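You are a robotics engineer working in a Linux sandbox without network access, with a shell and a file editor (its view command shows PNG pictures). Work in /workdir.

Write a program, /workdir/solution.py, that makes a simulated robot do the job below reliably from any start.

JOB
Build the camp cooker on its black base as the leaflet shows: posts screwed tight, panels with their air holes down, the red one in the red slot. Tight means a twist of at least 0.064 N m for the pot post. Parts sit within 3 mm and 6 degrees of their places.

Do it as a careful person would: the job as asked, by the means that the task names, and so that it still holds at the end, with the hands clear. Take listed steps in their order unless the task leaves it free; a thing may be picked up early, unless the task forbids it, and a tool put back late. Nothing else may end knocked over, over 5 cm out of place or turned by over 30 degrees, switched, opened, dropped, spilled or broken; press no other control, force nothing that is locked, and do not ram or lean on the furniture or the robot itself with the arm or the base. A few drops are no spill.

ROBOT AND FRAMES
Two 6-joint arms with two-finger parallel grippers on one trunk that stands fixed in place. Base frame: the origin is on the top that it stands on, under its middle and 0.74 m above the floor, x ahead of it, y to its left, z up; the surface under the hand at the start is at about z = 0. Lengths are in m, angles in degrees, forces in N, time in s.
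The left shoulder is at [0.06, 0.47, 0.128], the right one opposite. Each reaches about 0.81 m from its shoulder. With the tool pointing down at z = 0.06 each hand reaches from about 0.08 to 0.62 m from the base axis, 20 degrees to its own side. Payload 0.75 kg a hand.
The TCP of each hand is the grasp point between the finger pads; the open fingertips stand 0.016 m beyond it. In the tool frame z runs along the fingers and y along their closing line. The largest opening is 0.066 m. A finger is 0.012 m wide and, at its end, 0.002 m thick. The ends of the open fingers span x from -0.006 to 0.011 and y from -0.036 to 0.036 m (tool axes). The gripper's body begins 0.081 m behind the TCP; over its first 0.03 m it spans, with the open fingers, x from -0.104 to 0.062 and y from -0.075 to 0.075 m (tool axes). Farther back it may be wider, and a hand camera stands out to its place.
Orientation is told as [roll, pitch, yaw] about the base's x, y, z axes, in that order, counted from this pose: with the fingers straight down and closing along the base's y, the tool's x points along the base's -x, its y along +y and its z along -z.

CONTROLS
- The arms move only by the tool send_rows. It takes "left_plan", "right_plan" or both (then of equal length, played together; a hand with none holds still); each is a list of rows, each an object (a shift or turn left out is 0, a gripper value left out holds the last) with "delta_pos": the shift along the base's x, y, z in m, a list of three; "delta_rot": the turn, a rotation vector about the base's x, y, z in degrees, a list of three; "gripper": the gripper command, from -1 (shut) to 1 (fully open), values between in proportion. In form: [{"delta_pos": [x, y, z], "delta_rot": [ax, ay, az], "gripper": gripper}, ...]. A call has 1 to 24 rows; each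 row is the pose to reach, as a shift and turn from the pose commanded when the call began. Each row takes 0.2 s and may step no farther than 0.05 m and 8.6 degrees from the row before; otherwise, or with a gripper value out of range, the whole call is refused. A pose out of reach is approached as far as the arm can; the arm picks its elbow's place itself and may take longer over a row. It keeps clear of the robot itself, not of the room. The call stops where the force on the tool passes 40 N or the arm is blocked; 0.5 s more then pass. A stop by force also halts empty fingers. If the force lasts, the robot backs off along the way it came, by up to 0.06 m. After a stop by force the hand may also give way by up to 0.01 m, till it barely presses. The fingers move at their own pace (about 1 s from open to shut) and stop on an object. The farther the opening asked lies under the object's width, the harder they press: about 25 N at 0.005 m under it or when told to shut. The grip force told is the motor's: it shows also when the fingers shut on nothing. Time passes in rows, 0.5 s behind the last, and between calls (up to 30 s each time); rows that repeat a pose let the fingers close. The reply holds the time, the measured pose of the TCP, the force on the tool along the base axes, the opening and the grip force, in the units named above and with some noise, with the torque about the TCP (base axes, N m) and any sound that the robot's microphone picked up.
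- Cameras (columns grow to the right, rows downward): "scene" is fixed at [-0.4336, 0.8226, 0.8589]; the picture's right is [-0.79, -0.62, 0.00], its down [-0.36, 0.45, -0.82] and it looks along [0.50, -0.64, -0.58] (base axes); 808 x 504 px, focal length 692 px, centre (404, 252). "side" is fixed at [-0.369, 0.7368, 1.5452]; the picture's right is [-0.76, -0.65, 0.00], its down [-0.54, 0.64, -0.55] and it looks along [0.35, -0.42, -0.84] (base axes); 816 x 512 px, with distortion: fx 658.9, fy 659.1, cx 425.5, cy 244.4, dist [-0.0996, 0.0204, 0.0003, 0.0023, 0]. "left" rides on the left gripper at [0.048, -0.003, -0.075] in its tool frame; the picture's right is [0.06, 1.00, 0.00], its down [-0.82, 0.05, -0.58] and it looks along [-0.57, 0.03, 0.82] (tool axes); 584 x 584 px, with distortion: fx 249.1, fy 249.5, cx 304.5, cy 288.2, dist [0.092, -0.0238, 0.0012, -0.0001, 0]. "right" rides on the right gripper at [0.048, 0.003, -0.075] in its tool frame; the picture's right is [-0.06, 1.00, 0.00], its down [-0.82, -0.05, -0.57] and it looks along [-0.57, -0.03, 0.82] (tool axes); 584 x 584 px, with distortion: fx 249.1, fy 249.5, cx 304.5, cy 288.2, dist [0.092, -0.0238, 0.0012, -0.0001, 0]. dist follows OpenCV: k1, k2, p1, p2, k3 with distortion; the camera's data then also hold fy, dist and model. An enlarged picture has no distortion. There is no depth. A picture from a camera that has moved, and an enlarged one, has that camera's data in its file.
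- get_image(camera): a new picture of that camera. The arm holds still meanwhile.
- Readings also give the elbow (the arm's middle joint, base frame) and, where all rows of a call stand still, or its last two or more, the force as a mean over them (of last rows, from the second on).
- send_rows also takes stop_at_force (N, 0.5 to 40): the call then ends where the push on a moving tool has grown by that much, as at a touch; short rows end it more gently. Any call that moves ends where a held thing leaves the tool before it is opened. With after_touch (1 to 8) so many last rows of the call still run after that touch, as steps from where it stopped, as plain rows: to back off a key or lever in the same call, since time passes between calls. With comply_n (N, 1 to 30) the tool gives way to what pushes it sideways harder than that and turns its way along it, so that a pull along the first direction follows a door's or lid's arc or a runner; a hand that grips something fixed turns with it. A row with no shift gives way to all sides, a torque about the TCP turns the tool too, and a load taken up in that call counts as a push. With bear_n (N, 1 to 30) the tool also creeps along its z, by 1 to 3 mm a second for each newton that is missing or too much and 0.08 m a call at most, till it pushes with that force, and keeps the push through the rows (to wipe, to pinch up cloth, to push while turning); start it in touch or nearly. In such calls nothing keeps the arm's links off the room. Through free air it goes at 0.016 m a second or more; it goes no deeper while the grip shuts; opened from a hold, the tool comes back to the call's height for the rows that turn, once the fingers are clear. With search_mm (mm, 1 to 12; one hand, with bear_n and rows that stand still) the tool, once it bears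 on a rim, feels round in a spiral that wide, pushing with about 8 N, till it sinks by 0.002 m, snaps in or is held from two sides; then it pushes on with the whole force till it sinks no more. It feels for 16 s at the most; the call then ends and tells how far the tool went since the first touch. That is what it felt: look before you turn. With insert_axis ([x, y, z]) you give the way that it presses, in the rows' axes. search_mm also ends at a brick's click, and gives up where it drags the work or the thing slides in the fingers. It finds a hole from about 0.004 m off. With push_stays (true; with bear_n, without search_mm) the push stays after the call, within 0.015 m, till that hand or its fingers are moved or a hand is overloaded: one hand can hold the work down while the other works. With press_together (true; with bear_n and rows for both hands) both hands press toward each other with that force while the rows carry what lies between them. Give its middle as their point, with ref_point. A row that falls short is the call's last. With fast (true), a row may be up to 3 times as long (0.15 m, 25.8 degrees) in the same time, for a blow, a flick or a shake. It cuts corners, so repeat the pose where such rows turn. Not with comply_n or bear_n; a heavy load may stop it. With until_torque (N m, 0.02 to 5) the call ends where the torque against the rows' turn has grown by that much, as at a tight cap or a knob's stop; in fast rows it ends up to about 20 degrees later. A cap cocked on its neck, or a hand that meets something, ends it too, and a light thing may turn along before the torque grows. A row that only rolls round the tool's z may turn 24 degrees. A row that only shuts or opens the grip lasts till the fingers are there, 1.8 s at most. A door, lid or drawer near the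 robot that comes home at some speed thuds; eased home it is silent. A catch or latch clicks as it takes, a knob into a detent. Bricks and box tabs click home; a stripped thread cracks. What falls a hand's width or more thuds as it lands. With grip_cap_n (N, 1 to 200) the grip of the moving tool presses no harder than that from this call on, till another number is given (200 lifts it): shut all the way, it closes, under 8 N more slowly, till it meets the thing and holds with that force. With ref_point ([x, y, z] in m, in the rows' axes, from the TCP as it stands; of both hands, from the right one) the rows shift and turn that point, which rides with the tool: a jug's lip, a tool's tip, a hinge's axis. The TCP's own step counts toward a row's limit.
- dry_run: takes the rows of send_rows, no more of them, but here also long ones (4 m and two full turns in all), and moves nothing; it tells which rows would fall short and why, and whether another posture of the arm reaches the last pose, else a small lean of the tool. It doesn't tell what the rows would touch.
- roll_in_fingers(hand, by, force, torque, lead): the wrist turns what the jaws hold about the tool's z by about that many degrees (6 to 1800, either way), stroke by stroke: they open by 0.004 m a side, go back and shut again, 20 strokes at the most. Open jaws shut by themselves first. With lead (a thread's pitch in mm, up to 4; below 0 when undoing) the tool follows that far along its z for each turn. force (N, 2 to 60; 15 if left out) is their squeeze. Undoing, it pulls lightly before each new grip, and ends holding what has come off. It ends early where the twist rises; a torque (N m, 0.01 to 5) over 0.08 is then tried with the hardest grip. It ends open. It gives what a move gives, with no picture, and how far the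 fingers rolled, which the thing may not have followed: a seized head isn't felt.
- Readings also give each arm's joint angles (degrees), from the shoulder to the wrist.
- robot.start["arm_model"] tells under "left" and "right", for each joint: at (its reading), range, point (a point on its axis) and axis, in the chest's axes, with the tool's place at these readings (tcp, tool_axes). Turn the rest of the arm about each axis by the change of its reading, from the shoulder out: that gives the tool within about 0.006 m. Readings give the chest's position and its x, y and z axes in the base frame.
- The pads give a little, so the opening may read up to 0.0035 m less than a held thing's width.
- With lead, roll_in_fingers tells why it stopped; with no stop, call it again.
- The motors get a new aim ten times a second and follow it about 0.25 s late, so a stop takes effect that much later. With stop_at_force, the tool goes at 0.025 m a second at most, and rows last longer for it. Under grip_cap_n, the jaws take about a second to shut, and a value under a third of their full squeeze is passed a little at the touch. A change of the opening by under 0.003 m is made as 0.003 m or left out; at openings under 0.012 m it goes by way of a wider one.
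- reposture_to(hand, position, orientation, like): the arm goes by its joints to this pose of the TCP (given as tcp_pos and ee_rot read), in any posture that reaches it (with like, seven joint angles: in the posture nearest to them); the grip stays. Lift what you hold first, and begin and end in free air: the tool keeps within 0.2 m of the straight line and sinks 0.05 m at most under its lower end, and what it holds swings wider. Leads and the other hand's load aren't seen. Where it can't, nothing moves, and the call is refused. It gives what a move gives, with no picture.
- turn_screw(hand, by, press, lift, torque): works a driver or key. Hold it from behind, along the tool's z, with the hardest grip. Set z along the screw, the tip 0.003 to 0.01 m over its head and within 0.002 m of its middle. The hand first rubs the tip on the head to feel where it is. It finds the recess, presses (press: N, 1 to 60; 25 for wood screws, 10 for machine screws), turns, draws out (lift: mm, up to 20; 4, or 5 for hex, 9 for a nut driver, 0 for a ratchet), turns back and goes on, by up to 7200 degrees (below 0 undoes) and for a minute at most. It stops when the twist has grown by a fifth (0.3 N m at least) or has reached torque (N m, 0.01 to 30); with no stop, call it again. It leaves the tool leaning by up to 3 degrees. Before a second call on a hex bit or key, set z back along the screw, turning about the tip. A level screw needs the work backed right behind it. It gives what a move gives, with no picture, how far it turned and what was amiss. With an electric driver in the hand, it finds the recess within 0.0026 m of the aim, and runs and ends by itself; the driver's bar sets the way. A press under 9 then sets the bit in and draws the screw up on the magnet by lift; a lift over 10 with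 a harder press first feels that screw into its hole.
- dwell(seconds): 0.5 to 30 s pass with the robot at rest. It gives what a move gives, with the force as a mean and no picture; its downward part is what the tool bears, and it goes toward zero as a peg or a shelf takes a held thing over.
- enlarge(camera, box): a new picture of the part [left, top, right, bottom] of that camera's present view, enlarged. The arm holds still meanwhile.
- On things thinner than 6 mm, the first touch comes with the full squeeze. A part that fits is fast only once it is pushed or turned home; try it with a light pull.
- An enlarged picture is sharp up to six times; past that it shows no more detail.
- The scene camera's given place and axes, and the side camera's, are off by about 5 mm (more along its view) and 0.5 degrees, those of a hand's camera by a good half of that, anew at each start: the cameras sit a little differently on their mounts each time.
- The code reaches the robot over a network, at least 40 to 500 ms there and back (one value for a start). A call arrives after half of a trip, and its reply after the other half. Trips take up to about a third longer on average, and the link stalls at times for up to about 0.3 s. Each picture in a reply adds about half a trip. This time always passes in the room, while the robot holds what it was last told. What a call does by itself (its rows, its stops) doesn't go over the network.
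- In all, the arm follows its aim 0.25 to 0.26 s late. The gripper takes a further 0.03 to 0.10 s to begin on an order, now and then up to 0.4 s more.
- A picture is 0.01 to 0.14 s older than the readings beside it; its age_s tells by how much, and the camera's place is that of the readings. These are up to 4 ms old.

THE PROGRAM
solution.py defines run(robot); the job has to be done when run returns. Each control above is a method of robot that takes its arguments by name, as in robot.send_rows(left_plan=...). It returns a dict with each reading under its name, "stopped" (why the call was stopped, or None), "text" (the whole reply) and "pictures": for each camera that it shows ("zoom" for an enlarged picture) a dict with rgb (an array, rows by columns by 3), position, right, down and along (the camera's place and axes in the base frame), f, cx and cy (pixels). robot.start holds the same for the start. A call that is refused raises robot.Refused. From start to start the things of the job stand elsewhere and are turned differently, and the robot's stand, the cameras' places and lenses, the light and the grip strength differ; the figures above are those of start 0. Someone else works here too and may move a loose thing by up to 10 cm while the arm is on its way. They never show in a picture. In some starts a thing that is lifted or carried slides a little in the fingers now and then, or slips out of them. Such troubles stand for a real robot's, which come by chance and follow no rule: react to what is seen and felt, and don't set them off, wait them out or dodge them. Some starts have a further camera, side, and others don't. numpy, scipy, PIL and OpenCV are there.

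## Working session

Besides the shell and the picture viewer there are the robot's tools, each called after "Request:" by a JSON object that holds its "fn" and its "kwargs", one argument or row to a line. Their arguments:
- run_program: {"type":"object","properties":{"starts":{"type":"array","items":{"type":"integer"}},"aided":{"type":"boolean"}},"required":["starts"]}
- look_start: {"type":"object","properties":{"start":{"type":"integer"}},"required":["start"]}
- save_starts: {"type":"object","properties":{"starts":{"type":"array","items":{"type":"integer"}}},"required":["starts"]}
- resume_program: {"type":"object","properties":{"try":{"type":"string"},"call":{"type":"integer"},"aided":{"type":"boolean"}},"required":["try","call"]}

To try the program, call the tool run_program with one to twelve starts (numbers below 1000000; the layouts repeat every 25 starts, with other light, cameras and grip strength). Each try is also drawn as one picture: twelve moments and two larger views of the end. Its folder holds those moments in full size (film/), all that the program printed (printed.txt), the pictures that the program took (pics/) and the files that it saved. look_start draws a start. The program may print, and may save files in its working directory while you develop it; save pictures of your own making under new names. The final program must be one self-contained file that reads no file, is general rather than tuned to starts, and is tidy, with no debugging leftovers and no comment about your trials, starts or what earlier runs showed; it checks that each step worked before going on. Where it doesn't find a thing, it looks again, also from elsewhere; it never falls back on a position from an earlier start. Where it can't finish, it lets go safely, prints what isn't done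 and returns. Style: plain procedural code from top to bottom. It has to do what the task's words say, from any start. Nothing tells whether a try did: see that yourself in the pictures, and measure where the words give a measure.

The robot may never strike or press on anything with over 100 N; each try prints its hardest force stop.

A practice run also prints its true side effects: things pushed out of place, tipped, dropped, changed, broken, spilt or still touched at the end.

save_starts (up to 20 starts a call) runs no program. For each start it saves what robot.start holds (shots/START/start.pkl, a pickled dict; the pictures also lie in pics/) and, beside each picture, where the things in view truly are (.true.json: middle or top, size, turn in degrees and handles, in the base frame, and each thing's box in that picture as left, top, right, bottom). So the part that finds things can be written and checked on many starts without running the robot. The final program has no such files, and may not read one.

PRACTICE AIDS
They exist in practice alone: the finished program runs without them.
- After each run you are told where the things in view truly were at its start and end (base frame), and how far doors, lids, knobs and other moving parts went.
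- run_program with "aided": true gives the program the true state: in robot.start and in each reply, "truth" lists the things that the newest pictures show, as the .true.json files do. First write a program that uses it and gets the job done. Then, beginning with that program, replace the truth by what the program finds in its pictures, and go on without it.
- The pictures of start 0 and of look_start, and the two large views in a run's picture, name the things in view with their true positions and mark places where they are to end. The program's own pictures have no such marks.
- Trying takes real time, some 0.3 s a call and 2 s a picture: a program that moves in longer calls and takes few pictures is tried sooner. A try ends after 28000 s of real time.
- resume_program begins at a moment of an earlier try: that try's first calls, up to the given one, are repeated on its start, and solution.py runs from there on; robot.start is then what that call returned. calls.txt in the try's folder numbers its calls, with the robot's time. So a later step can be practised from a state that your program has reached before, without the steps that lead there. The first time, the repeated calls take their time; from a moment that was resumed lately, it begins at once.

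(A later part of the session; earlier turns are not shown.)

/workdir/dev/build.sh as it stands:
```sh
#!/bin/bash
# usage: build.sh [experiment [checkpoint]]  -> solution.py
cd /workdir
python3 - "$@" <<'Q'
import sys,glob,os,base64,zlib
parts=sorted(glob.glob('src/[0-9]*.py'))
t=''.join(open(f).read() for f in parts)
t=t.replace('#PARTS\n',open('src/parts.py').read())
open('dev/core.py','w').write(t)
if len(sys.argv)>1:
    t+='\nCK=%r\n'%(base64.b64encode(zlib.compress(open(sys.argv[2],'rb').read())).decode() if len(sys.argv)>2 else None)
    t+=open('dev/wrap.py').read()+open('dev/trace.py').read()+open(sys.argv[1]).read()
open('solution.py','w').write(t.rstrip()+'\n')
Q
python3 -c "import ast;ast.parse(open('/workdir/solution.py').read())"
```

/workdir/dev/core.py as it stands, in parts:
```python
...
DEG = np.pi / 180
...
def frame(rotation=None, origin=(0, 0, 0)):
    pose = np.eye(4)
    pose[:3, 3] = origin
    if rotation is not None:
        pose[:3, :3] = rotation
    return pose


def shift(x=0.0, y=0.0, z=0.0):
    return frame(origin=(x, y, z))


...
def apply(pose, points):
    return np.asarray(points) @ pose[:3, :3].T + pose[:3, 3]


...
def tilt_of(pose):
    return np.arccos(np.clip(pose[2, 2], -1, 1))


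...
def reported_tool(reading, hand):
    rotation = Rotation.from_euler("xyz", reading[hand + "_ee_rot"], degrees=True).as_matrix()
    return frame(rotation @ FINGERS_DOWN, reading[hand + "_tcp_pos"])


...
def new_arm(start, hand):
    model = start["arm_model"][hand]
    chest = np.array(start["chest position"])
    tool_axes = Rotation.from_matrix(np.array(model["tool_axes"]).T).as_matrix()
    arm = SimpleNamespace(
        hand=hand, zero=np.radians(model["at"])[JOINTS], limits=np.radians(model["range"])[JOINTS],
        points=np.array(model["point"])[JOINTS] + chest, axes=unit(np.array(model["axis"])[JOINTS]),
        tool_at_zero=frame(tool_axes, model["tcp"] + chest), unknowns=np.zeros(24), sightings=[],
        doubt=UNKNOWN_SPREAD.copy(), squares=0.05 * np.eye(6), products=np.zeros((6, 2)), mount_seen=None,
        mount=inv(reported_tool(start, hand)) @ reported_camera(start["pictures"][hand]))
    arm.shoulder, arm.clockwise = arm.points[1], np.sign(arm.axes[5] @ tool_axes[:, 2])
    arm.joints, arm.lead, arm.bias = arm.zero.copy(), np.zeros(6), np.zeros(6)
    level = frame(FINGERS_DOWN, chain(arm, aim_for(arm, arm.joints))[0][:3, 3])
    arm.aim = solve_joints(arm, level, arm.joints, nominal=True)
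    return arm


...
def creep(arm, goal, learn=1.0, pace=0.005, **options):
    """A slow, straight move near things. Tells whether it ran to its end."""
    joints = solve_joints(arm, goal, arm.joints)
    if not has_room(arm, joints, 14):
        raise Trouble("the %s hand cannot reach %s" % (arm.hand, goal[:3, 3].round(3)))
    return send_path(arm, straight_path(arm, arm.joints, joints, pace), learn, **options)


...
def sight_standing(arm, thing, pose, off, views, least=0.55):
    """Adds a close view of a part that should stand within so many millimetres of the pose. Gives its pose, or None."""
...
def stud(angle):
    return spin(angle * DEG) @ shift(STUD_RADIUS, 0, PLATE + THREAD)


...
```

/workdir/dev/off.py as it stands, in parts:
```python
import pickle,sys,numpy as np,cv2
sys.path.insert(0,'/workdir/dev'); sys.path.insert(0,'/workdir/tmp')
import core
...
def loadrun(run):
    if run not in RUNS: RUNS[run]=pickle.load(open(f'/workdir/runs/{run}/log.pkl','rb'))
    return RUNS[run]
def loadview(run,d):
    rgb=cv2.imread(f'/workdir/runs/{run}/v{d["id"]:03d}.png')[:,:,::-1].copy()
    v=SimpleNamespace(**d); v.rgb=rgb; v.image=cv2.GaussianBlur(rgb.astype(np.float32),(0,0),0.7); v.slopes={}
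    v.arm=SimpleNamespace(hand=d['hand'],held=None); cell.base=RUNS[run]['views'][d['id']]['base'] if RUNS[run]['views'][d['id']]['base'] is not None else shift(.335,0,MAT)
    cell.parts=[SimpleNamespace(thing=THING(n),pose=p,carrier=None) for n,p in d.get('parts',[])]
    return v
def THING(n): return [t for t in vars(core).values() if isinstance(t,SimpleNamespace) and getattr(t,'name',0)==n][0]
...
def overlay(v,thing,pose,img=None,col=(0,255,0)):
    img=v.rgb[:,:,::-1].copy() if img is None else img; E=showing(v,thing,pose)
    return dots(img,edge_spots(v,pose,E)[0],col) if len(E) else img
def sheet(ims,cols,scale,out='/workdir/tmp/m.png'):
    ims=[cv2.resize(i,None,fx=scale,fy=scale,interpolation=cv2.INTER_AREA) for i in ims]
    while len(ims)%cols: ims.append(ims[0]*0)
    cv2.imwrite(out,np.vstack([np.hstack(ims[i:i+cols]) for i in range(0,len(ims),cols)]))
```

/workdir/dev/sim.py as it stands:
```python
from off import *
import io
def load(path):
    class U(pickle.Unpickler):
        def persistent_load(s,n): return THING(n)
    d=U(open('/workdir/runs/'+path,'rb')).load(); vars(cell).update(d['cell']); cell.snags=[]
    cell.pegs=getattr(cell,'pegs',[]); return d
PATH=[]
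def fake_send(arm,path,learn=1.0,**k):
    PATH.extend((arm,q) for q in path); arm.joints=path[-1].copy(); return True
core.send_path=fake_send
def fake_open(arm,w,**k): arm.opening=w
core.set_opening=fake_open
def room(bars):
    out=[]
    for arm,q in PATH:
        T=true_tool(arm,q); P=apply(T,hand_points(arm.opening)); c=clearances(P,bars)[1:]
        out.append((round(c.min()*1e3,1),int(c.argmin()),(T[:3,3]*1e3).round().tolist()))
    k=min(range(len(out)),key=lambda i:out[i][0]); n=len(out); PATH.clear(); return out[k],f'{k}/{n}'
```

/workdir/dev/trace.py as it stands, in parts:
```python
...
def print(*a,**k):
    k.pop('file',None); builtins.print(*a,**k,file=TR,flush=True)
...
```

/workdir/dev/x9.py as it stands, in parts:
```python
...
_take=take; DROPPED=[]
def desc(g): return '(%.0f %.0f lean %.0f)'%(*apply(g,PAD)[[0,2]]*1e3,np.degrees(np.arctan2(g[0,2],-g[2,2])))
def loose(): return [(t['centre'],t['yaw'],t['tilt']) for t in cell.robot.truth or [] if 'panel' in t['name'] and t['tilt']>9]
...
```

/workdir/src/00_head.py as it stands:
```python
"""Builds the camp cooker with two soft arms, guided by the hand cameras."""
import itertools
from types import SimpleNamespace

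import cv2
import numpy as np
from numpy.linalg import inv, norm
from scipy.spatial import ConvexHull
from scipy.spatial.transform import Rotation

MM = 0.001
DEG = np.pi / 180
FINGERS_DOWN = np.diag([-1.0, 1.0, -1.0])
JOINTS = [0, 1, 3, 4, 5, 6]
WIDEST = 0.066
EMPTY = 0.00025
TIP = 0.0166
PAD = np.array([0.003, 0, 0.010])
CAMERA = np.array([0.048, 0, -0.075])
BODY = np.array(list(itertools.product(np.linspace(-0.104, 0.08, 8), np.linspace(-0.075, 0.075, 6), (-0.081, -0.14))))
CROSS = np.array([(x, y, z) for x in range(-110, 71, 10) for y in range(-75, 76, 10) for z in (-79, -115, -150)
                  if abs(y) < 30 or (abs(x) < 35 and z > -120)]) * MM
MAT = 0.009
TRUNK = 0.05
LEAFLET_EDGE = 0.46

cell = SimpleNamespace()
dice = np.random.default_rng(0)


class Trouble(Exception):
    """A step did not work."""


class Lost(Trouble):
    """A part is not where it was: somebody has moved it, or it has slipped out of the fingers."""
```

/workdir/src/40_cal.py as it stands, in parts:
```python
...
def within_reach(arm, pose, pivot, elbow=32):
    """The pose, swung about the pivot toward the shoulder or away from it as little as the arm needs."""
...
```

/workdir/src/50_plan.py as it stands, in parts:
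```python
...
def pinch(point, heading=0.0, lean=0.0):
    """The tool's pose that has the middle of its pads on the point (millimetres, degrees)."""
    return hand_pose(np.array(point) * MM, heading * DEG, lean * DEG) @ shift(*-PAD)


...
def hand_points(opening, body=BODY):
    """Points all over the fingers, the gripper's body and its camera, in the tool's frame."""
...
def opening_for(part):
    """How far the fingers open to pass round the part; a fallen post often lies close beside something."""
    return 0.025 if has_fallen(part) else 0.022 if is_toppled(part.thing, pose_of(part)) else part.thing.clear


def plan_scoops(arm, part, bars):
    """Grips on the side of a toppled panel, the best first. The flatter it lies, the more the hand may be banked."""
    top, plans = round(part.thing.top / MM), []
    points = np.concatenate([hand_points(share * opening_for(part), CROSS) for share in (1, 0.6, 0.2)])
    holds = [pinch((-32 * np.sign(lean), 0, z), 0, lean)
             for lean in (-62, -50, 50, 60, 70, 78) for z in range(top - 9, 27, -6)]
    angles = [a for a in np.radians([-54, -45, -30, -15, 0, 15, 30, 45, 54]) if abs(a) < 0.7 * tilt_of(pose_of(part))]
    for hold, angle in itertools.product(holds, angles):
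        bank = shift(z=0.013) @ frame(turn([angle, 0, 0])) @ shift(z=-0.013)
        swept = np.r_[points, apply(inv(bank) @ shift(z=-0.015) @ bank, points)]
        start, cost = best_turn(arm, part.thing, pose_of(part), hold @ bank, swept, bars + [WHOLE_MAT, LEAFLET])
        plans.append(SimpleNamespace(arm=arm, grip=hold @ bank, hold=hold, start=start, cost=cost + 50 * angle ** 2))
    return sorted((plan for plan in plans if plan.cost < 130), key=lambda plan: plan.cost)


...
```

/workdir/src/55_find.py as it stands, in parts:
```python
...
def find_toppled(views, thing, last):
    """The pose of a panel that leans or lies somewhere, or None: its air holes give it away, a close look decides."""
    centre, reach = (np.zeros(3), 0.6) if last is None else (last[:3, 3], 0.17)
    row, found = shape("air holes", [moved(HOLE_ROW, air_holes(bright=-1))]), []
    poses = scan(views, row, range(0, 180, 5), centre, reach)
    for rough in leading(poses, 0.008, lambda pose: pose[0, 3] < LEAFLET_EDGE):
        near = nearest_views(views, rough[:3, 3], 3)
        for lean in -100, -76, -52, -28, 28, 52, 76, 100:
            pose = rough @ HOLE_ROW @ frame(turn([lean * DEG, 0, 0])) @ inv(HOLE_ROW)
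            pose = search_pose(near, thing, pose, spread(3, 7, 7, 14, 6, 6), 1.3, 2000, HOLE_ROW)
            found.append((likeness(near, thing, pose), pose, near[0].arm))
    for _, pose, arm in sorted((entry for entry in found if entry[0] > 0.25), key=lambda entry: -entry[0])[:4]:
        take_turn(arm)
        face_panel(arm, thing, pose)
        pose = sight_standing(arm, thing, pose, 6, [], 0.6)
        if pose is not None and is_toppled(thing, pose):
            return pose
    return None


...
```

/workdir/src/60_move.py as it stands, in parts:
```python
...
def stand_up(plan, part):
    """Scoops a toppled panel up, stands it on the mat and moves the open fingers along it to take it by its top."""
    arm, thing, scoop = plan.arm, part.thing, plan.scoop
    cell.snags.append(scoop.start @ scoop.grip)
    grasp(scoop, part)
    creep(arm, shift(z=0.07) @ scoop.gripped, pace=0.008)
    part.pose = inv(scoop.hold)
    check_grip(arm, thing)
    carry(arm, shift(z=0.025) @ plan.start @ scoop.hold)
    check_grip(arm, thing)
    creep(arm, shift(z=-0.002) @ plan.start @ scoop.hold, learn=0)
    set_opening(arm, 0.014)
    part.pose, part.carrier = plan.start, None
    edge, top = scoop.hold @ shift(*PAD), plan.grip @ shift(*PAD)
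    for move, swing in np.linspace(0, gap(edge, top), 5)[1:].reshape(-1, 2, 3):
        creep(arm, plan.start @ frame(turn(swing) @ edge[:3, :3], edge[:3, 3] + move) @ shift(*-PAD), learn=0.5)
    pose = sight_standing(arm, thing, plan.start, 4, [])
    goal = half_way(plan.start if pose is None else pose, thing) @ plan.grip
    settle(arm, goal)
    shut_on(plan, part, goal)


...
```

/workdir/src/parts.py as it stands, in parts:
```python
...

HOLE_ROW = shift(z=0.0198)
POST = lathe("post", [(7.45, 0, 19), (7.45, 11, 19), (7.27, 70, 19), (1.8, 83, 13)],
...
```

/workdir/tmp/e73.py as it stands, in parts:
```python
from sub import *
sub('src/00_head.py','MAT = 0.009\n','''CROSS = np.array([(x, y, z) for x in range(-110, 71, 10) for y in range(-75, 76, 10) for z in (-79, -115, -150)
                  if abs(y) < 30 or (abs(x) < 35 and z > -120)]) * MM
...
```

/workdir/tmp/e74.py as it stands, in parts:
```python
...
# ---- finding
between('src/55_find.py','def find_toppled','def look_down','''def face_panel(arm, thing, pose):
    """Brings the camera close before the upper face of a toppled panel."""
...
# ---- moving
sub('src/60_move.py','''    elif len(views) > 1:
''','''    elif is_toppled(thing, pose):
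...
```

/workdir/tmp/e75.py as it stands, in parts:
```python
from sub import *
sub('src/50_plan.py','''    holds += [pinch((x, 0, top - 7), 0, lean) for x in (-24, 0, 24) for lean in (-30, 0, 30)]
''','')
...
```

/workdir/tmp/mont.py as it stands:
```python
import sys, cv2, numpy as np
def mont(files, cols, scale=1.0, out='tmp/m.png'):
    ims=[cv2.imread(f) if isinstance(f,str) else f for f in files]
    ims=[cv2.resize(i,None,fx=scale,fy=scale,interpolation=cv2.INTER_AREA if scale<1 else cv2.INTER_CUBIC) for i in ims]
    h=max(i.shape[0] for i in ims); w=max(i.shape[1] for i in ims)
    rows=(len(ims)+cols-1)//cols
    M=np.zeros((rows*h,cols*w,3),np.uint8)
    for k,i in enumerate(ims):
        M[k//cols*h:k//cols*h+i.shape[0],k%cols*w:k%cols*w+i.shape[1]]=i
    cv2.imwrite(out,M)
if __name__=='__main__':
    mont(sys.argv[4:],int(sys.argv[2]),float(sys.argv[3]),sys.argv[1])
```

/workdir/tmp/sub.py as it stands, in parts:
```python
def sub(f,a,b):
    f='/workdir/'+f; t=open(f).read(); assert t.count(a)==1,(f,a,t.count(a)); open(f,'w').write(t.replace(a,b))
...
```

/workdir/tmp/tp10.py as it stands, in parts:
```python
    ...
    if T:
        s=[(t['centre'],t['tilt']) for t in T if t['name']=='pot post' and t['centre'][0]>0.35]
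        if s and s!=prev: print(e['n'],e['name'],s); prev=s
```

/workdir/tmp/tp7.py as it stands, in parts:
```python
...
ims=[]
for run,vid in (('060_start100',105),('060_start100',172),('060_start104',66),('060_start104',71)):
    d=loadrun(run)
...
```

View /workdir/tmp/m.png

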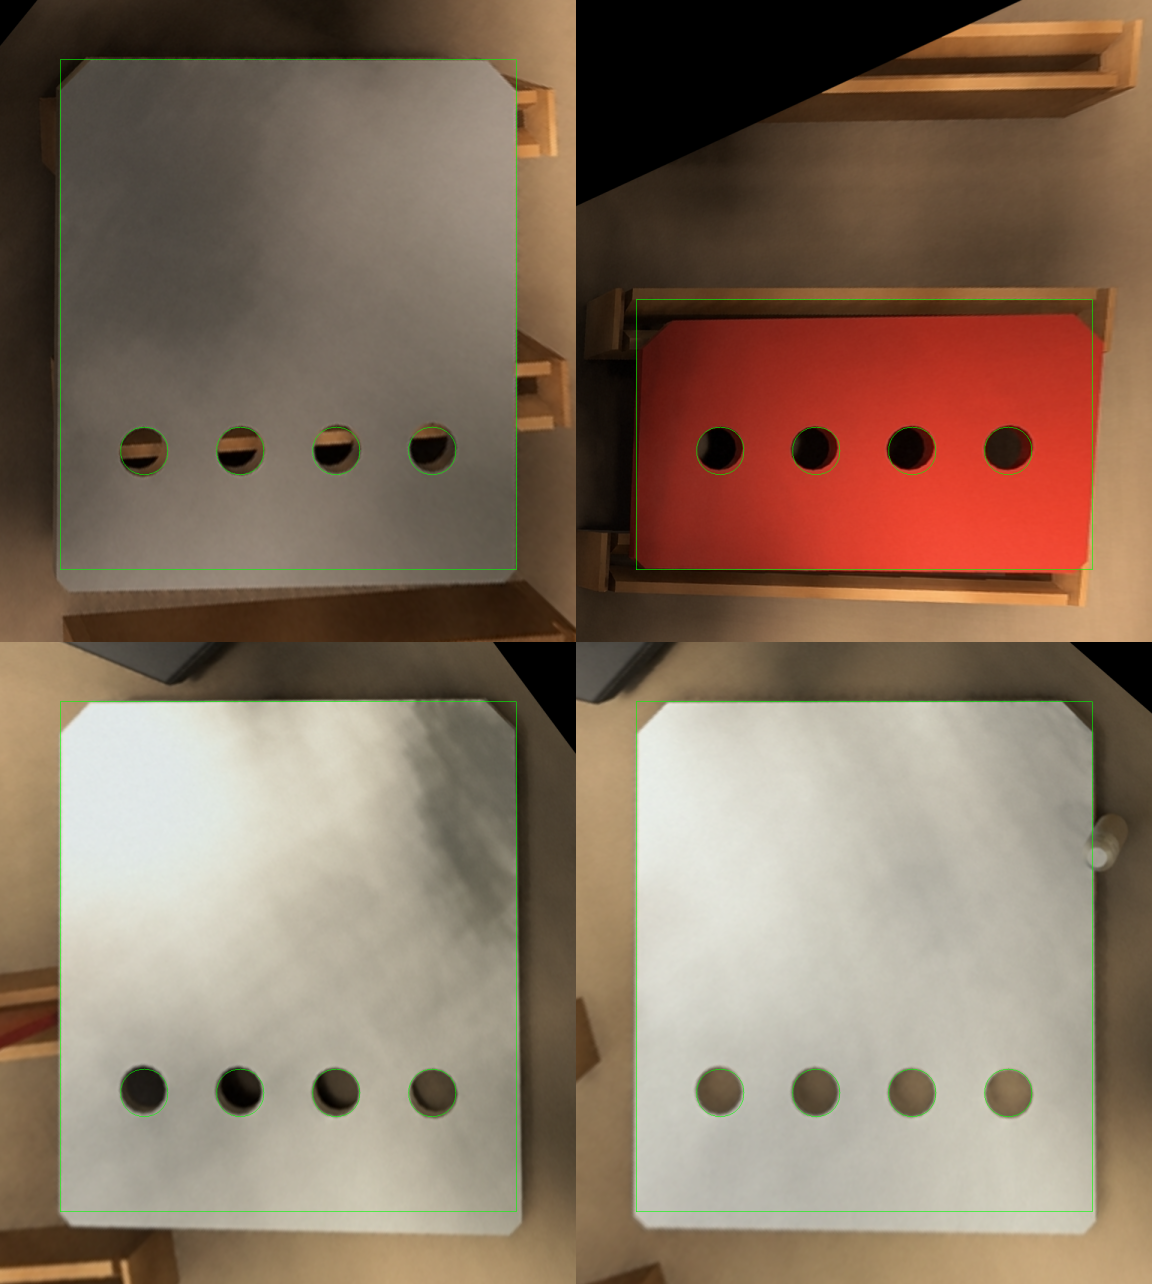

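```bash
cd /workdir; sed -i 's/HOLE_ROW = shift(z=0.0198)/HOLE_ROW = shift(z=0.022)/' src/parts.py; dev/build.sh dev/x9.py; cd tmp; cat > tp8.py <<'E'
import sys; sys.path.insert(0,'/workdir/dev')
from off import *
ims=[]
for run in ('060_start100','060_start104'):
  d=loadrun(run); seen=set()
  for f in sorted(d['fits'],key=lambda f:(f['views'][0]['id'],-f['share'])):
    if 'panel' not in f['thing'] or tilt_of(f['pose'])<15*DEG or f['views'][0]['id'] in seen: continue
    seen.add(f['views'][0]['id'])
    v=loadview(run,f['views'][0]); T=THING(f['thing']); core.look=lambda *a,**k: v
    fits=[]; _f=core.fit_pose
    def ff(*a,**k):
        r=_f(*a,**k); fits.append(r); return r
    core.fit_pose=ff
    p=core.sight_standing(None,T,f['pose'],6,[],0.0); core.fit_pose=_f
    b=max(fits,key=lambda r:r.share)
    c=[0,0,T.top/2]
    print(run,f['views'][0]['id'],f['thing'],'%.2f -> %.2f'%(f['share'],b.share),b.count,apply(f['pose'],c)*1e3,apply(b.pose,c)*1e3,'%.0f %.0f'%(tilt_of(f['pose'])/DEG,tilt_of(b.pose)/DEG))
    im=overlay(v,T,b.pose); cv2.putText(im,f"{f['views'][0]['id']} {b.share:.2f}",(5,25),0,0.9,(255,255,0),2); ims.append(cv2.resize(im,(584,584)))
sheet(ims,5,0.5)
E
python3 tp8.py
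```

```text
060_start100 84 tall panel 0.89 -> 0.88 60 [403.42 221.25  48.39] [403.49 220.31  46.31] 31 31
060_start100 85 tall panel 0.97 -> 0.97 37 [405.46 220.44  46.48] [407.12 220.81  46.43] 32 32
060_start100 105 tall panel 0.66 -> 0.88 86 [396.26 221.57  18.05] [394.01 220.67  22.51] 89 90
060_start100 106 tall panel 0.83 -> 0.98 63 [397.85 219.2   20.42] [394.2  221.03  22.3 ] 90 90
060_start100 146 tall panel 0.57 -> 0.63 31 [396.56 174.31  33.6 ] [396.6  178.09  24.9 ] 16 25
060_start100 147 tall panel 0.39 -> 0.33 28 [397.1  179.39  18.33] [397.77 190.24  15.39] 58 59
060_start100 148 tall panel 0.46 -> 0.46 45 [399.95 305.39  50.06] [399.96 305.41  50.05] 39 39
060_start100 149 tall panel 0.21 -> 0.37 33 [396.9  182.45  23.04] [407.65 186.87  14.18] 66 77
060_start100 170 red panel 0.54 -> 0.99 83 [394.27 125.9   32.79] [401.24 124.01  22.63] 94 90
060_start100 171 red panel 0.52 -> 0.99 83 [393.83 124.81  32.59] [401.13 123.73  22.28] 94 90
060_start100 172 red panel 0.71 -> 0.92 83 [400.04 125.58  23.34] [400.6  123.92  22.13] 90 90
060_start104 66 tall panel 0.68 -> 0.97 95 [318.57 150.82  12.9 ] [316.93 150.79  16.56] 88 90
060_start104 67 tall panel 0.81 -> 0.96 55 [314.16 150.35  14.05] [317.55 151.46  16.8 ] 90 90
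060_start104 71 tall panel 0.66 -> 0.78 76 [305.56 156.7    7.5 ] [304.07 156.65  11.07] 88 90
```

View /workdir/tmp/m.png

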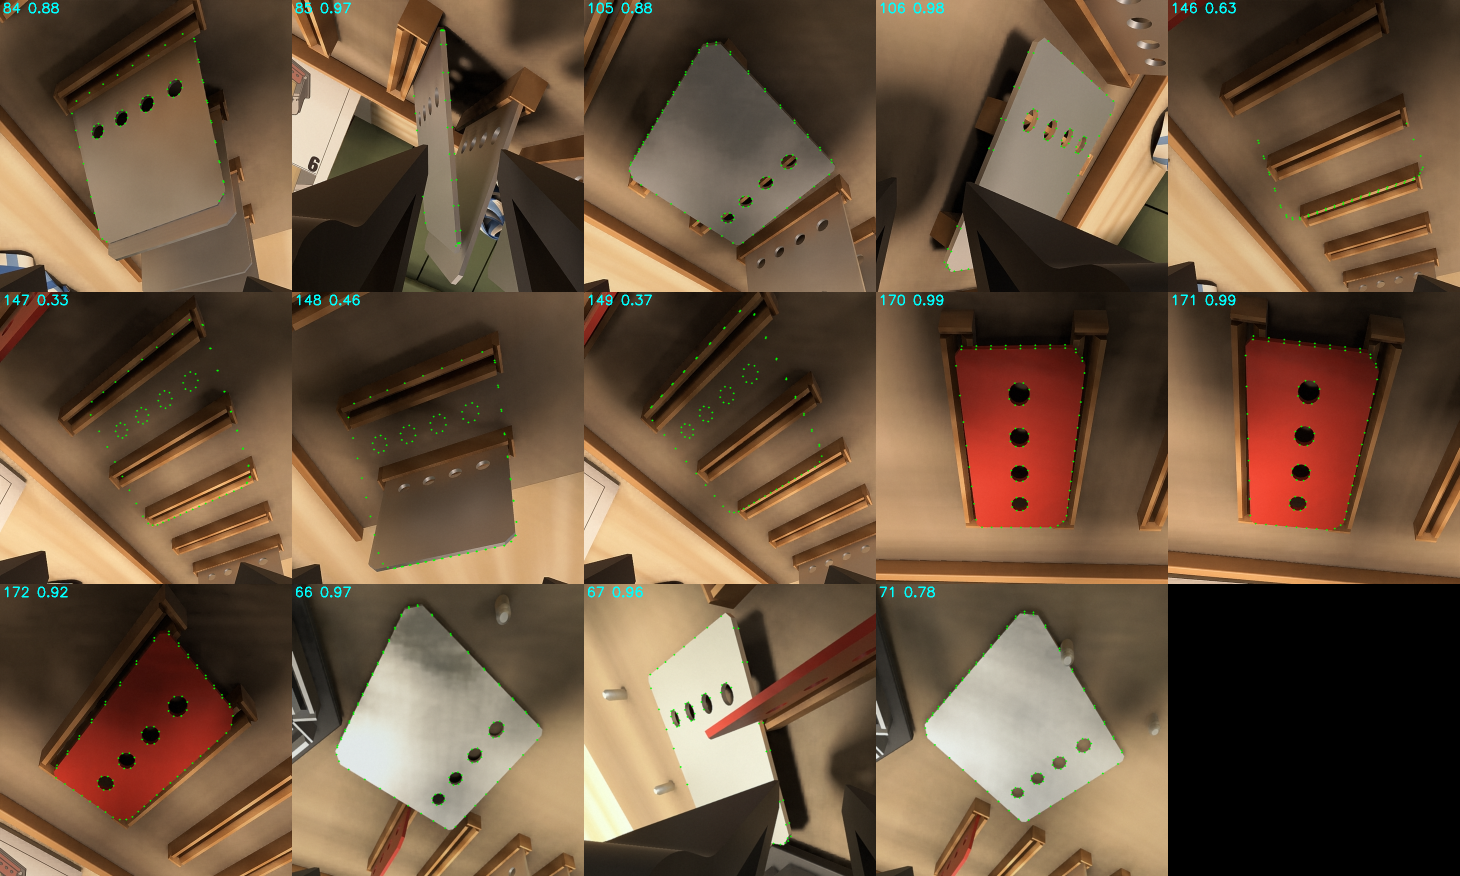

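```bash
cd /workdir; sed -n 340,366p runs/060_start104/trace.txt | cut -c1-200; grep -n -E "^ *(18[0-9]|19[0-2])[ :.]" runs/060_start104/calls.txt | cut -c1-330; ls runs/060_start104/film; python3 - <<'E'
import pickle
d=pickle.load(open('/workdir/runs/060_start104/log.pkl','rb')); print(d.keys())
for k in d:
    if isinstance(d[k],list) and d[k]: print(k,len(d[k]),list(d[k][0].keys()) if isinstance(d[k][0],dict) else type(d[k][0]))
E
cat tmp/tp6.py
```

```text
      fit156 c180 v[66] tall panel share 0.68 n 67 at [327.29 192.39  11.5 ] tilt 88.1 d [ 1.05  0.08 -1.51 -1.09 -1.17 -0.83]
      fit157 c180 v[66] tall panel share 0.65 n 64 at [327.32 192.39  11.46] tilt 88.1 d [ 0.42  0.13  0.03  0.24 -0.49 -0.24]
   found [327.3 192.4 11.5] tilt 88
   truth [([0.323, 0.147, 0.016], -11.0, 90)] v 66
   error [1.3 -0.5 -3.3]
   scoop left 61 (-32 52 lean 70) bank 45 spot [304.4 129.3] -20 c180 t373
 take tall panel c180 t373 left cost 62.2 at [304.4 129.3 9.2] grip [0.0 0.0 77.0] lean 0
   grip   c181 t395 22 -> 21.8 0.0N
      fit158 c184 v[67] tall panel share 0.81 n 46 at [321.76 192.16  13.98] tilt 89.9 d [ 0.89 -0.28  0.83  0.62 -0.24 -0.34]
   creep  c185 t409 off [5.1 -5.8 9.6 -1.7 -0.6 0.1] z 38.4 F [4.4 -5.1 5.3]
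   settle c188 t412 off [-2.0 1.4 1.2 1.0 0.2 -0.1] z 29.7 F [-2.7 1.7 12.8]
   grip   c189 t413 0 -> 13.3 32.9N
the left hand cannot reach [0.34 0.13 0.1 ]
 RECOVER tall panel c189 t413 Trouble('the left hand cannot reach [0.34 0.13 0.1 ]') open 13.3
   creep  c190 t414 off [-1.0 1.4 -0.8 0.4 0.6 0.3] z 27.4 F [-0.9 -0.3 10.9]
   grip   c191 t416 29 -> 26.6 0.1N
 look_for tall panel c192 t418 [321.8 192.2 14.0]
   grip   c193 t420 66 -> 65.9 0.1N
      fit159 c201 v[71] tall panel share 0.65 n 64 at [318.95 197.23   5.99] tilt 88.6 d [-1.01 -1.22 -0.38 -2.74  4.03 -0.3 ]
      fit160 c201 v[71] tall panel share 0.66 n 65 at [318.66 197.11   6.23] tilt 88.3 d [ 0.79  0.03 -2.1  -0.87 -1.24 -0.18]
      fit161 c201 v[71] tall panel share 0.65 n 64 at [318.74 197.02   6.15] tilt 88.1 d [ 0.32  0.21 -0.27  1.11 -0.13  0.15]
   found [318.7 197.1 6.2] tilt 88
   truth [([0.31, 0.153, 0.01], -17.0, 90)] v 71
   error [1.3 -0.6 -2.7]
FAILED tall panel at -60 degrees c201 t449 Trouble('no hand can bring the tall panel to its seat')
Traceback (most recent call last):
  File "solution.py", line 2121, in act
180:180 372.7 s enlarge
181:181 394.6 s send_rows
182:182 400.5 s send_rows
183:183 405.0 s send_rows
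184:184 405.1 s enlarge
185:185 408.8 s send_rows
186:186 409.8 s send_rows
187:187 410.9 s send_rows
188:188 411.9 s send_rows
189:189 413.4 s send_rows
190:190 414.5 s send_rows
191:191 416.1 s send_rows
192:192 418.1 s send_rows
00_0s.png
01_21s.png
02_52s.png
03_75s.png
04_98s.png
05_120s.png
06_182s.png
07_218s.png
08_255s.png
09_302s.png
10_395s.png
11_472s.png
dict_keys(['log', 'views', 'fits', 'extra', 'start'])
log 205 ['n', 'name', 'args', 'r']
fits 161 ['n', 'views', 'pivot', 'thing', 'pose0', 'prior', 'doubt', 'pose', 'share', 'count']
import sys,time; sys.path.insert(0,'/workdir/dev')
from sim import *
def flat(c,yaw,tilt): return shift(*c)@spin(yaw*DEG)@frame(turn([tilt*DEG,0,0]))@shift(z=-0.0425)
ANG=(-60,-120,0,60,120)
def desc(g): return '(%.0f %.0f lean %.0f)'%(*apply(g,PAD)[[0,2]]*1e3,np.degrees(np.arctan2(g[0,2],-g[2,2])))
for ck in sys.argv[1:]:
  for k in range(5):
    for kind in ('lean+','lean-red','flat-','flat+'):
        if kind=='lean-red' and k or kind=='flat-' and not k or kind=='lean+' and k==4 or kind=='flat+' and k<4: continue
        cell.pegs=[]; d=load(ck); talls=sorted([p for p in cell.parts if p.thing is TALL_PANEL],key=lambda p:p.pose[1,3])
        rack=lambda j: cell.base@shift(0.065,0.2+0.045*j)
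        for j in range(k): talls[j].pose=talls[j].seat=slot(ANG[j]); talls[j].carrier='base'
        for j in range(k+1): cell.pegs.append((*apply(rack(j),[(-0.037,0,0.012),(0.037,0,0.012)]),0.0055))
        p=talls[k]
        if kind=='lean+': p.pose=rack(k)@flat([0.0,0.029,0.037],0,-33)
        if kind=='lean-red': p.pose=rack(k)@flat([0.0,-0.035,0.04],0,48)
        if kind=='flat-': p.pose=rack(k)@flat([-0.002,-0.043,0.013],3,90)
        if kind=='flat+': p.pose=rack(k)@flat([-0.002,0.04,0.007],3,-98)
        t0=time.time(); pl=plan_move(p,slot(ANG[k]))
        if pl is None: print(k,kind,None,f'{time.time()-t0:.0f}s',len(plan_scoops(cell.left,p,obstacles(p)+cell.pegs))); continue
        s=pl.scoop; T=s.start@s.grip; bars=obstacles(p)+cell.pegs+[WHOLE_MAT,LEAFLET]
        print(k,kind,pl.arm.hand,'cost %.1f scoop %.1f'%(pl.cost,s.cost),desc(s.hold),'bank %.0f'%np.degrees(np.arcsin(s.grip[1,2])),'axis',T[:3,2],'room',np.sort(clearances(apply(T,hand_points(0.022,CROSS)),bars))[:3]*1e3,'q',np.degrees(posture(pl.arm,T)).round(),'spot',(apply(inv(cell.base),pl.start[:3,3])[1]*1e3).round(),round(bearing(pl.start[:3,0])/DEG),desc(pl.grip),f'{time.time()-t0:.0f}s')
print(np.degrees(cell.left.limits).round().tolist())
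```

```bash
cd /workdir/tmp; cat > tp9.py <<'E'
import sys; sys.path.insert(0,'/workdir/dev')
from off import *
d=loadrun('060_start104')
for e in d['log'][181:191]:
    r=e['r']; T=reported_tool(r,'left')
    posts=[(t['centre'],t['tilt']) for t in (r.get('truth') or []) if t['name']=='pot post']
    print(e['n'],e['name'],T[:3,3]*1e3,'z',T[:3,2],'x',T[:3,0],r['left_joint angles'],posts)
r=d['log'][187]['r']; T=reported_tool(r,'left')
base=d['views'][67]['base']
for a in (-120,0,120):
    tip=apply(base@stud(a),[0,0,0.083]); print(a,tip*1e3,'in tool',apply(inv(T),tip)*1e3)
m=d['start']['arm_model']['left']; Tt=frame(np.array(m['tool_axes']).T,m['tcp'])
print(apply(inv(Tt),m['point'])*1e3, m['at']); print(np.array(m['axis'])@Tt[:3,:3])
E
python3 tp9.py
```

```text
182 send_rows [355.7 115.2 140.3] z [-0.09  0.31 -0.95] x [-0.35  0.88  0.32] [53.1, 35.0, 0.0, 56.9, -6.9, 105.4, -16.5] [([0.312, -0.046, 0.065], 0), ([0.382, -0.005, 0.065], 0), ([0.312, 0.036, 0.065], 0)]
183 send_rows [382.  108.2  43.6] z [-0.4   0.33 -0.85] x [0.47 0.87 0.11] [46.7, 58.9, 0.0, 34.5, 4.4, 117.6, -69.0] [([0.312, -0.046, 0.065], 0), ([0.382, -0.005, 0.065], 0), ([0.312, 0.036, 0.065], 0)]Traceback (most recent call last):
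  File "/workdir/tmp/tp9.py", line 5, in <module>
    r=e['r']; T=reported_tool(r,'left')
                ~~~~~~~~~~~~~^^^^^^^^^^
  File "/workdir/dev/core.py", line 132, in reported_tool
    rotation = Rotation.from_euler("xyz", reading[hand + "_ee_rot"], degrees=True).as_matrix()
                                          ~~~~~~~^^^^^^^^^^^^^^^^^^
KeyError: 'left_ee_rot'
```

```bash
cd /workdir/tmp; sed -i "s/    r=e\['r'\]; T=/    if 'left_ee_rot' not in e['r']: continue\n    r=e['r']; T=/" tp9.py; python3 tp9.py
```

```text
182 send_rows [355.7 115.2 140.3] z [-0.09  0.31 -0.95] x [-0.35  0.88  0.32] [53.1, 35.0, 0.0, 56.9, -6.9, 105.4, -16.5] [([0.312, -0.046, 0.065], 0), ([0.382, -0.005, 0.065], 0), ([0.312, 0.036, 0.065], 0)]
183 send_rows [382.  108.2  43.6] z [-0.4   0.33 -0.85] x [0.47 0.87 0.11] [46.7, 58.9, 0.0, 34.5, 4.4, 117.6, -69.0] [([0.312, -0.046, 0.065], 0), ([0.382, -0.005, 0.065], 0), ([0.312, 0.036, 0.065], 0)]
185 send_rows [356.5 119.2  35.9] z [-0.47  0.33 -0.82] x [0.46 0.88 0.09] [47.0, 53.4, 0.0, 47.9, 7.1, 112.8, -68.2] [([0.312, -0.046, 0.065], 0), ([0.375, -0.002, 0.065], 12), ([0.312, 0.036, 0.065], 0)]
186 send_rows [354.9 121.   36.3] z [-0.47  0.33 -0.82] x [0.46 0.88 0.1 ] [47.0, 52.9, 0.0, 49.0, 7.1, 112.6, -68.2] [([0.312, -0.046, 0.065], 0), ([0.375, -0.001, 0.065], 13), ([0.312, 0.036, 0.065], 0)]
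187 send_rows [349.9 126.1  27.4] z [-0.48  0.36 -0.8 ] x [0.46 0.88 0.12] [47.2, 53.1, 0.0, 51.0, 6.4, 112.0, -68.0] [([0.312, -0.046, 0.065], 0), ([0.368, 0.005, 0.062], 25), ([0.312, 0.036, 0.065], 0)]
188 send_rows [349.6 126.2  27.2] z [-0.48  0.37 -0.8 ] x [0.46 0.88 0.13] [47.4, 53.5, 0.0, 50.4, 6.1, 112.7, -67.6] [([0.312, -0.046, 0.065], 0), ([0.368, 0.005, 0.062], 25), ([0.312, 0.036, 0.065], 0)]
189 send_rows [348.9 126.8  25.7] z [-0.48  0.38 -0.79] x [0.46 0.88 0.13] [47.3, 54.0, 0.0, 50.0, 6.3, 113.2, -67.6] [([0.312, -0.046, 0.065], 0), ([0.368, 0.006, 0.062], 26), ([0.312, 0.036, 0.065], 0)]
190 send_rows [348.  128.2  24.8] z [-0.49  0.38 -0.78] x [0.46 0.88 0.13] [47.2, 54.2, 0.0, 50.0, 6.5, 113.7, -67.4] [([0.312, -0.046, 0.065], 0), ([0.368, 0.007, 0.062], 27), ([0.311, 0.036, 0.065], 0)]
191 send_rows [344.8 129.5  29. ] z [-0.5   0.39 -0.77] x [0.47 0.87 0.14] [47.4, 54.1, 0.0, 49.9, 6.7, 115.1, -67.4] [([0.312, -0.046, 0.065], 0), ([0.368, 0.007, 0.061], 27), ([0.312, 0.036, 0.065], 0)]
-120 [306.5  -41.43 106.22] in tool [-156.56  -27.05 -104.68]
0 [376.85  -0.47 106.22] in tool [ -88.03   12.92 -122.94]
120 [306.2   39.98 106.22] in tool [-85.37 -52.36 -74.38]
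[[ 308.51  272.62  150.04]
 [ 309.26  273.33  102.05]
 [ 309.26  273.33  102.05]
 [ 224.28  198.48 -182.06]
 [  74.7    66.21 -193.88]
 [  -0.08    0.08 -199.74]
 [  -0.02    0.02  -95.02]] [41.72, 11.75, 0.0, 76.11, -0.01, 93.41, 41.44]
[[-0.02 -0.01  1.  ]
 [-0.66  0.75  0.  ]
 [ 0.    0.    0.  ]
 [-0.66  0.75  0.  ]
 [ 0.75  0.66  0.06]
 [-0.66  0.75  0.  ]
 [-0.    0.   -1.  ]]
```

```bash
cd /workdir/tmp; grep -n -A22 "^def within_reach" ../src/40_cal.py; cat > e1.py <<'E'
from sub import *
sub('src/00_head.py','''for z in (-79, -115, -150)
''','''for z in range(-149, -78, 10)
''')
sub('src/50_plan.py','''    points = np.concatenate([hand_points(share * opening_for(part), CROSS) for share in (1, 0.6, 0.2)])
    holds = [pinch((-32 * np.sign(lean), 0, z), 0, lean)
             for lean in (-62, -50, 50, 60, 70, 78) for z in range(top - 9, 27, -6)]
''','''    points = np.unique(np.vstack([hand_points(share * opening_for(part), CROSS) for share in (1, 0.6, 0.2)]), axis=0)
    holds = [pinch((-30 * np.sign(lean), 0, z), 0, lean)
             for lean in (-62, -50, 50, 60, 70, 78) for z in range(top - 9, top // 4, -6)]
''')
sub('src/50_plan.py','''        swept = np.r_[points, apply(inv(bank) @ shift(z=-0.015) @ bank, points)]
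''','''        swept = np.vstack([apply(inv(bank) @ shift(z=-back) @ bank, points) for back in (0, 0.016, 0.032)])
''')
sub('src/55_find.py','pose = sight_standing(arm, thing, pose, 6, [], 0.6)','pose = sight_standing(arm, thing, pose, 6, [], 0.7)')
sub('src/60_move.py','''    creep(arm, shift(z=0.07) @ scoop.gripped, pace=0.008)
''','''    lifted = shift(z=0.06) @ scoop.gripped
    creep(arm, within_reach(arm, lifted, apply(lifted, PAD), elbow=19), pace=0.008)
''')
E
python3 e1.py; cd ..; dev/build.sh dev/x9.py; cd tmp; time python3 tp6.py 041_start304/ck_14.pkl | cut -c1-220
```

```text
111:def within_reach(arm, pose, pivot, elbow=32):
112-    """The pose, swung about the pivot toward the shoulder or away from it as little as the arm needs."""
113-    axis = np.cross([0, 0, 1], unit((pivot - arm.shoulder) * [1, 1, 0]))
114-    for angle in sorted(range(-50, 51, 2), key=abs):
115-        swung = shift(*pivot) @ frame(turn(axis * angle * DEG)) @ shift(*-pivot) @ pose
116-        if posture(arm, swung, elbow) is not None:
117-            return swung
118-    raise Trouble("the %s hand cannot reach %s" % (arm.hand, pivot.round(3)))
119-
120-
121-def locate_base(arm):
122-    """Looks for the base from above, and sets the world frame by it if that is not yet done."""
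123-    side = np.sign(arm.shoulder[1])
124-    first = np.array([0.33, 0.0, MAT]) if cell.base is None else cell.base[:3, 3]
125-    for offset in ((0, 0), (0.03, 0.08 * side), (-0.06, 0), (0.06, 0), (0, -0.08 * side), (0, 0.18 * side)):
126-        target = first + np.r_[offset, 0]
127-        travel(arm, within_reach(arm, viewpoint(target, bearing(target - arm.shoulder), 0.32), target))
128-        view = look(arm)
129-        fit = find_base(view)
130-        if fit is not None:
131-            if cell.base is None:
132-                middle = apply(fit.pose, [0, 0, 0.02])
133-                cell.base = shift(middle[0], middle[1], MAT) @ spin(bearing(fit.pose[:3, 0]))
0 lean+ None 0s 34
0 lean-red right cost 26.2 scoop 22.9 (30 76 lean -62) bank 15 axis [ 0.85  0.17 -0.5 ] room [12.88 17.57 18.91] q [ 78.  61.  38. -63.  64. -46.] spot -270.0 120 (0 77 lean 0) 1s
1 lean+ left cost 27.0 scoop 23.8 (-30 28 lean 50) bank 15 axis [ 0.74 -0.12 -0.66] room [ 0.81  9.24 12.25] q [  50.    3.  143. -104.   29.  168.] spot 170.0 -20 (0 77 lean 20) 2s
1 flat- left cost 79.2 scoop 75.7 (30 70 lean -62) bank 45 axis [ 0.61  0.37 -0.71] room [-1.01  1.56  7.29] q [  65.   27.  104.  -52.   65. -142.] spot 250.0 -120 (0 77 lean 20) 11s
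2 lean+ left cost 31.1 scoop 28.0 (-30 46 lean 50) bank 15 axis [ 0.74 -0.12 -0.66] room [-0.72 21.37 24.33] q [  40.   -6.  150. -112.   22.  167.] spot 170.0 -20 (0 77 lean 20) 2s
2 flat- left cost 61.8 scoop 58.6 (-30 64 lean 78) bank -45 axis [ 0.68  0.18 -0.71] room [1.56 5.91 6.3 ] q [ 61.  16. 123. -66.  49.  37.] spot 130.0 -20 (0 77 lean 20) 5s
3 lean+ None 1s 0
3 flat- left cost 62.7 scoop 58.7 (-30 64 lean 78) bank -45 axis [ 0.68  0.18 -0.71] room [1.56 5.91 6.3 ] q [ 56.  11. 131. -72.  45.  40.] spot 130.0 -20 (0 77 lean 0) 4s
4 flat- left cost 62.4 scoop 59.0 (-30 64 lean 78) bank -45 axis [ 0.68  0.18 -0.71] room [1.56 5.91 6.3 ] q [ 51.   7. 139. -78.  41.  42.] spot 130.0 -20 (0 77 lean 0) 4s
4 flat+ left cost 104.8 scoop 101.5 (-30 22 lean 50) bank 54 axis [ 0.48 -0.46 -0.75] room [-1.27  2.89 44.26] q [ -5.  -1. 148.  82.  30. -21.] spot 170.0 -20 (0 77 lean 0) 3s
[[-175.0, 175.0], [-104.0, 70.0], [2.0, 178.0], [-175.0, 175.0], [-105.0, 126.0], [-175.0, 175.0]]
real	0m35.510s
user	0m35.619s
sys	0m0.055s
```

```bash
cd /workdir; sed -i 's/for lean in (-62, -50, 50, 60, 70, 78)/for lean in (-62, -50, -36, 36, 50, 60, 70, 78)/' src/50_plan.py; dev/build.sh dev/x9.py; cd tmp; (python3 tp6.py 041_start304/ck_14.pkl > a.txt & python3 tp6.py 042_start307/ck_14.pkl > b.txt; wait); cut -c1-200 a.txt b.txt
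```

```text
0 lean+ None 0s 55
0 lean-red right cost 26.2 scoop 22.9 (30 76 lean -62) bank 15 axis [ 0.85  0.17 -0.5 ] room [12.88 17.57 18.91] q [ 78.  61.  38. -63.  64. -46.] spot -270.0 120 (0 77 lean 0) 2s
1 lean+ left cost 27.0 scoop 23.8 (-30 28 lean 50) bank 15 axis [ 0.74 -0.12 -0.66] room [ 0.81  9.24 12.25] q [  50.    3.  143. -104.   29.  168.] spot 170.0 -20 (0 77 lean 20) 4s
1 flat- left cost 79.2 scoop 75.7 (30 70 lean -62) bank 45 axis [ 0.61  0.37 -0.71] room [-1.01  1.56  7.29] q [  65.   27.  104.  -52.   65. -142.] spot 250.0 -120 (0 77 lean 20) 12s
2 lean+ left cost 31.1 scoop 28.0 (-30 46 lean 50) bank 15 axis [ 0.74 -0.12 -0.66] room [-0.72 21.37 24.33] q [  40.   -6.  150. -112.   22.  167.] spot 170.0 -20 (0 77 lean 20) 3s
2 flat- left cost 61.8 scoop 58.6 (-30 64 lean 78) bank -45 axis [ 0.68  0.18 -0.71] room [1.56 5.91 6.3 ] q [ 61.  16. 123. -66.  49.  37.] spot 130.0 -20 (0 77 lean 20) 6s
3 lean+ left cost 32.5 scoop 28.7 (-30 76 lean 36) bank 0 axis [ 0.59 -0.44 -0.68] room [-0.94 46.14 50.87] q [  1. -14. 150.  81.  26. -57.] spot 250.0 -60 (0 77 lean 0) 3s
3 flat- left cost 62.7 scoop 58.7 (-30 64 lean 78) bank -45 axis [ 0.68  0.18 -0.71] room [1.56 5.91 6.3 ] q [ 56.  11. 131. -72.  45.  40.] spot 130.0 -20 (0 77 lean 0) 5s
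4 flat- left cost 62.4 scoop 59.0 (-30 64 lean 78) bank -45 axis [ 0.68  0.18 -0.71] room [1.56 5.91 6.3 ] q [ 51.   7. 139. -78.  41.  42.] spot 130.0 -20 (0 77 lean 0) 5s
4 flat+ left cost 104.8 scoop 101.5 (-30 22 lean 50) bank 54 axis [ 0.48 -0.46 -0.75] room [-1.27  2.89 44.26] q [ -5.  -1. 148.  82.  30. -21.] spot 170.0 -20 (0 77 lean 0) 3s
[[-175.0, 175.0], [-104.0, 70.0], [2.0, 178.0], [-175.0, 175.0], [-105.0, 126.0], [-175.0, 175.0]]
0 lean+ None 0s 61
0 lean-red right cost 21.7 scoop 18.0 (30 76 lean -62) bank 15 axis [ 0.85  0.18 -0.5 ] room [13.62 16.55 17.41] q [ 77.  47.  66. -70.  57. -37.] spot -270.0 61 (0 77 lean 0) 3s
1 lean+ left cost 23.6 scoop 17.9 (-30 28 lean 50) bank 15 axis [ 0.74 -0.1  -0.66] room [ 4.67  9.24 11.87] q [ 57.   8. 136. -90.  33. 161.] spot 170.0 -19 (0 77 lean 30) 4s
1 flat- left cost 91.6 scoop 85.8 (30 76 lean -62) bank 45 axis [ 0.6   0.38 -0.71] room [-1.12  1.17  3.98] q [  68.   34.   90.  -46.   71. -147.] spot 330.0 -99 (0 77 lean 30) 21s
2 lean+ left cost 20.9 scoop 17.7 (-30 28 lean 50) bank 15 axis [ 0.74 -0.1  -0.66] room [ 4.82  9.24 11.87] q [ 52.   3. 143. -99.  30. 166.] spot 170.0 -19 (0 77 lean 30) 3s
2 flat- left cost 62.6 scoop 59.4 (-30 64 lean 78) bank -45 axis [ 0.68  0.2  -0.71] room [1.17 5.91 6.3 ] q [ 65.  22. 113. -58.  53.  32.] spot 130.0 -19 (0 77 lean 30) 6s
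3 lean+ left cost 27.1 scoop 22.5 (-30 40 lean 50) bank 15 axis [ 0.74 -0.1  -0.66] room [ 1.25 19.3  21.93] q [  43.   -5.  151. -107.   25.  167.] spot 170.0 -79 (0 77 lean 0) 3s
3 flat- left cost 64.3 scoop 59.5 (-30 64 lean 78) bank -45 axis [ 0.68  0.2  -0.71] room [1.17 5.91 6.3 ] q [ 61.  16. 123. -62.  49.  35.] spot 130.0 -19 (0 77 lean 0) 5s
4 flat- left cost 63.1 scoop 59.9 (-30 64 lean 78) bank -45 axis [ 0.68  0.2  -0.71] room [1.17 5.91 6.3 ] q [ 57.  11. 131. -68.  46.  38.] spot 170.0 -19 (0 77 lean 0) 5s
4 flat+ left cost 113.0 scoop 110.0 (-30 22 lean 36) bank -54 axis [-0.3  -0.61 -0.73] room [-1.66  3.3  22.56] q [ -1.  27. 102.  39.  76. 128.] spot 210.0 -79 (0 77 lean 0) 3s
[[-175.0, 175.0], [-104.0, 70.0], [2.0, 178.0], [-175.0, 175.0], [-105.0, 126.0], [-175.0, 175.0]]
```

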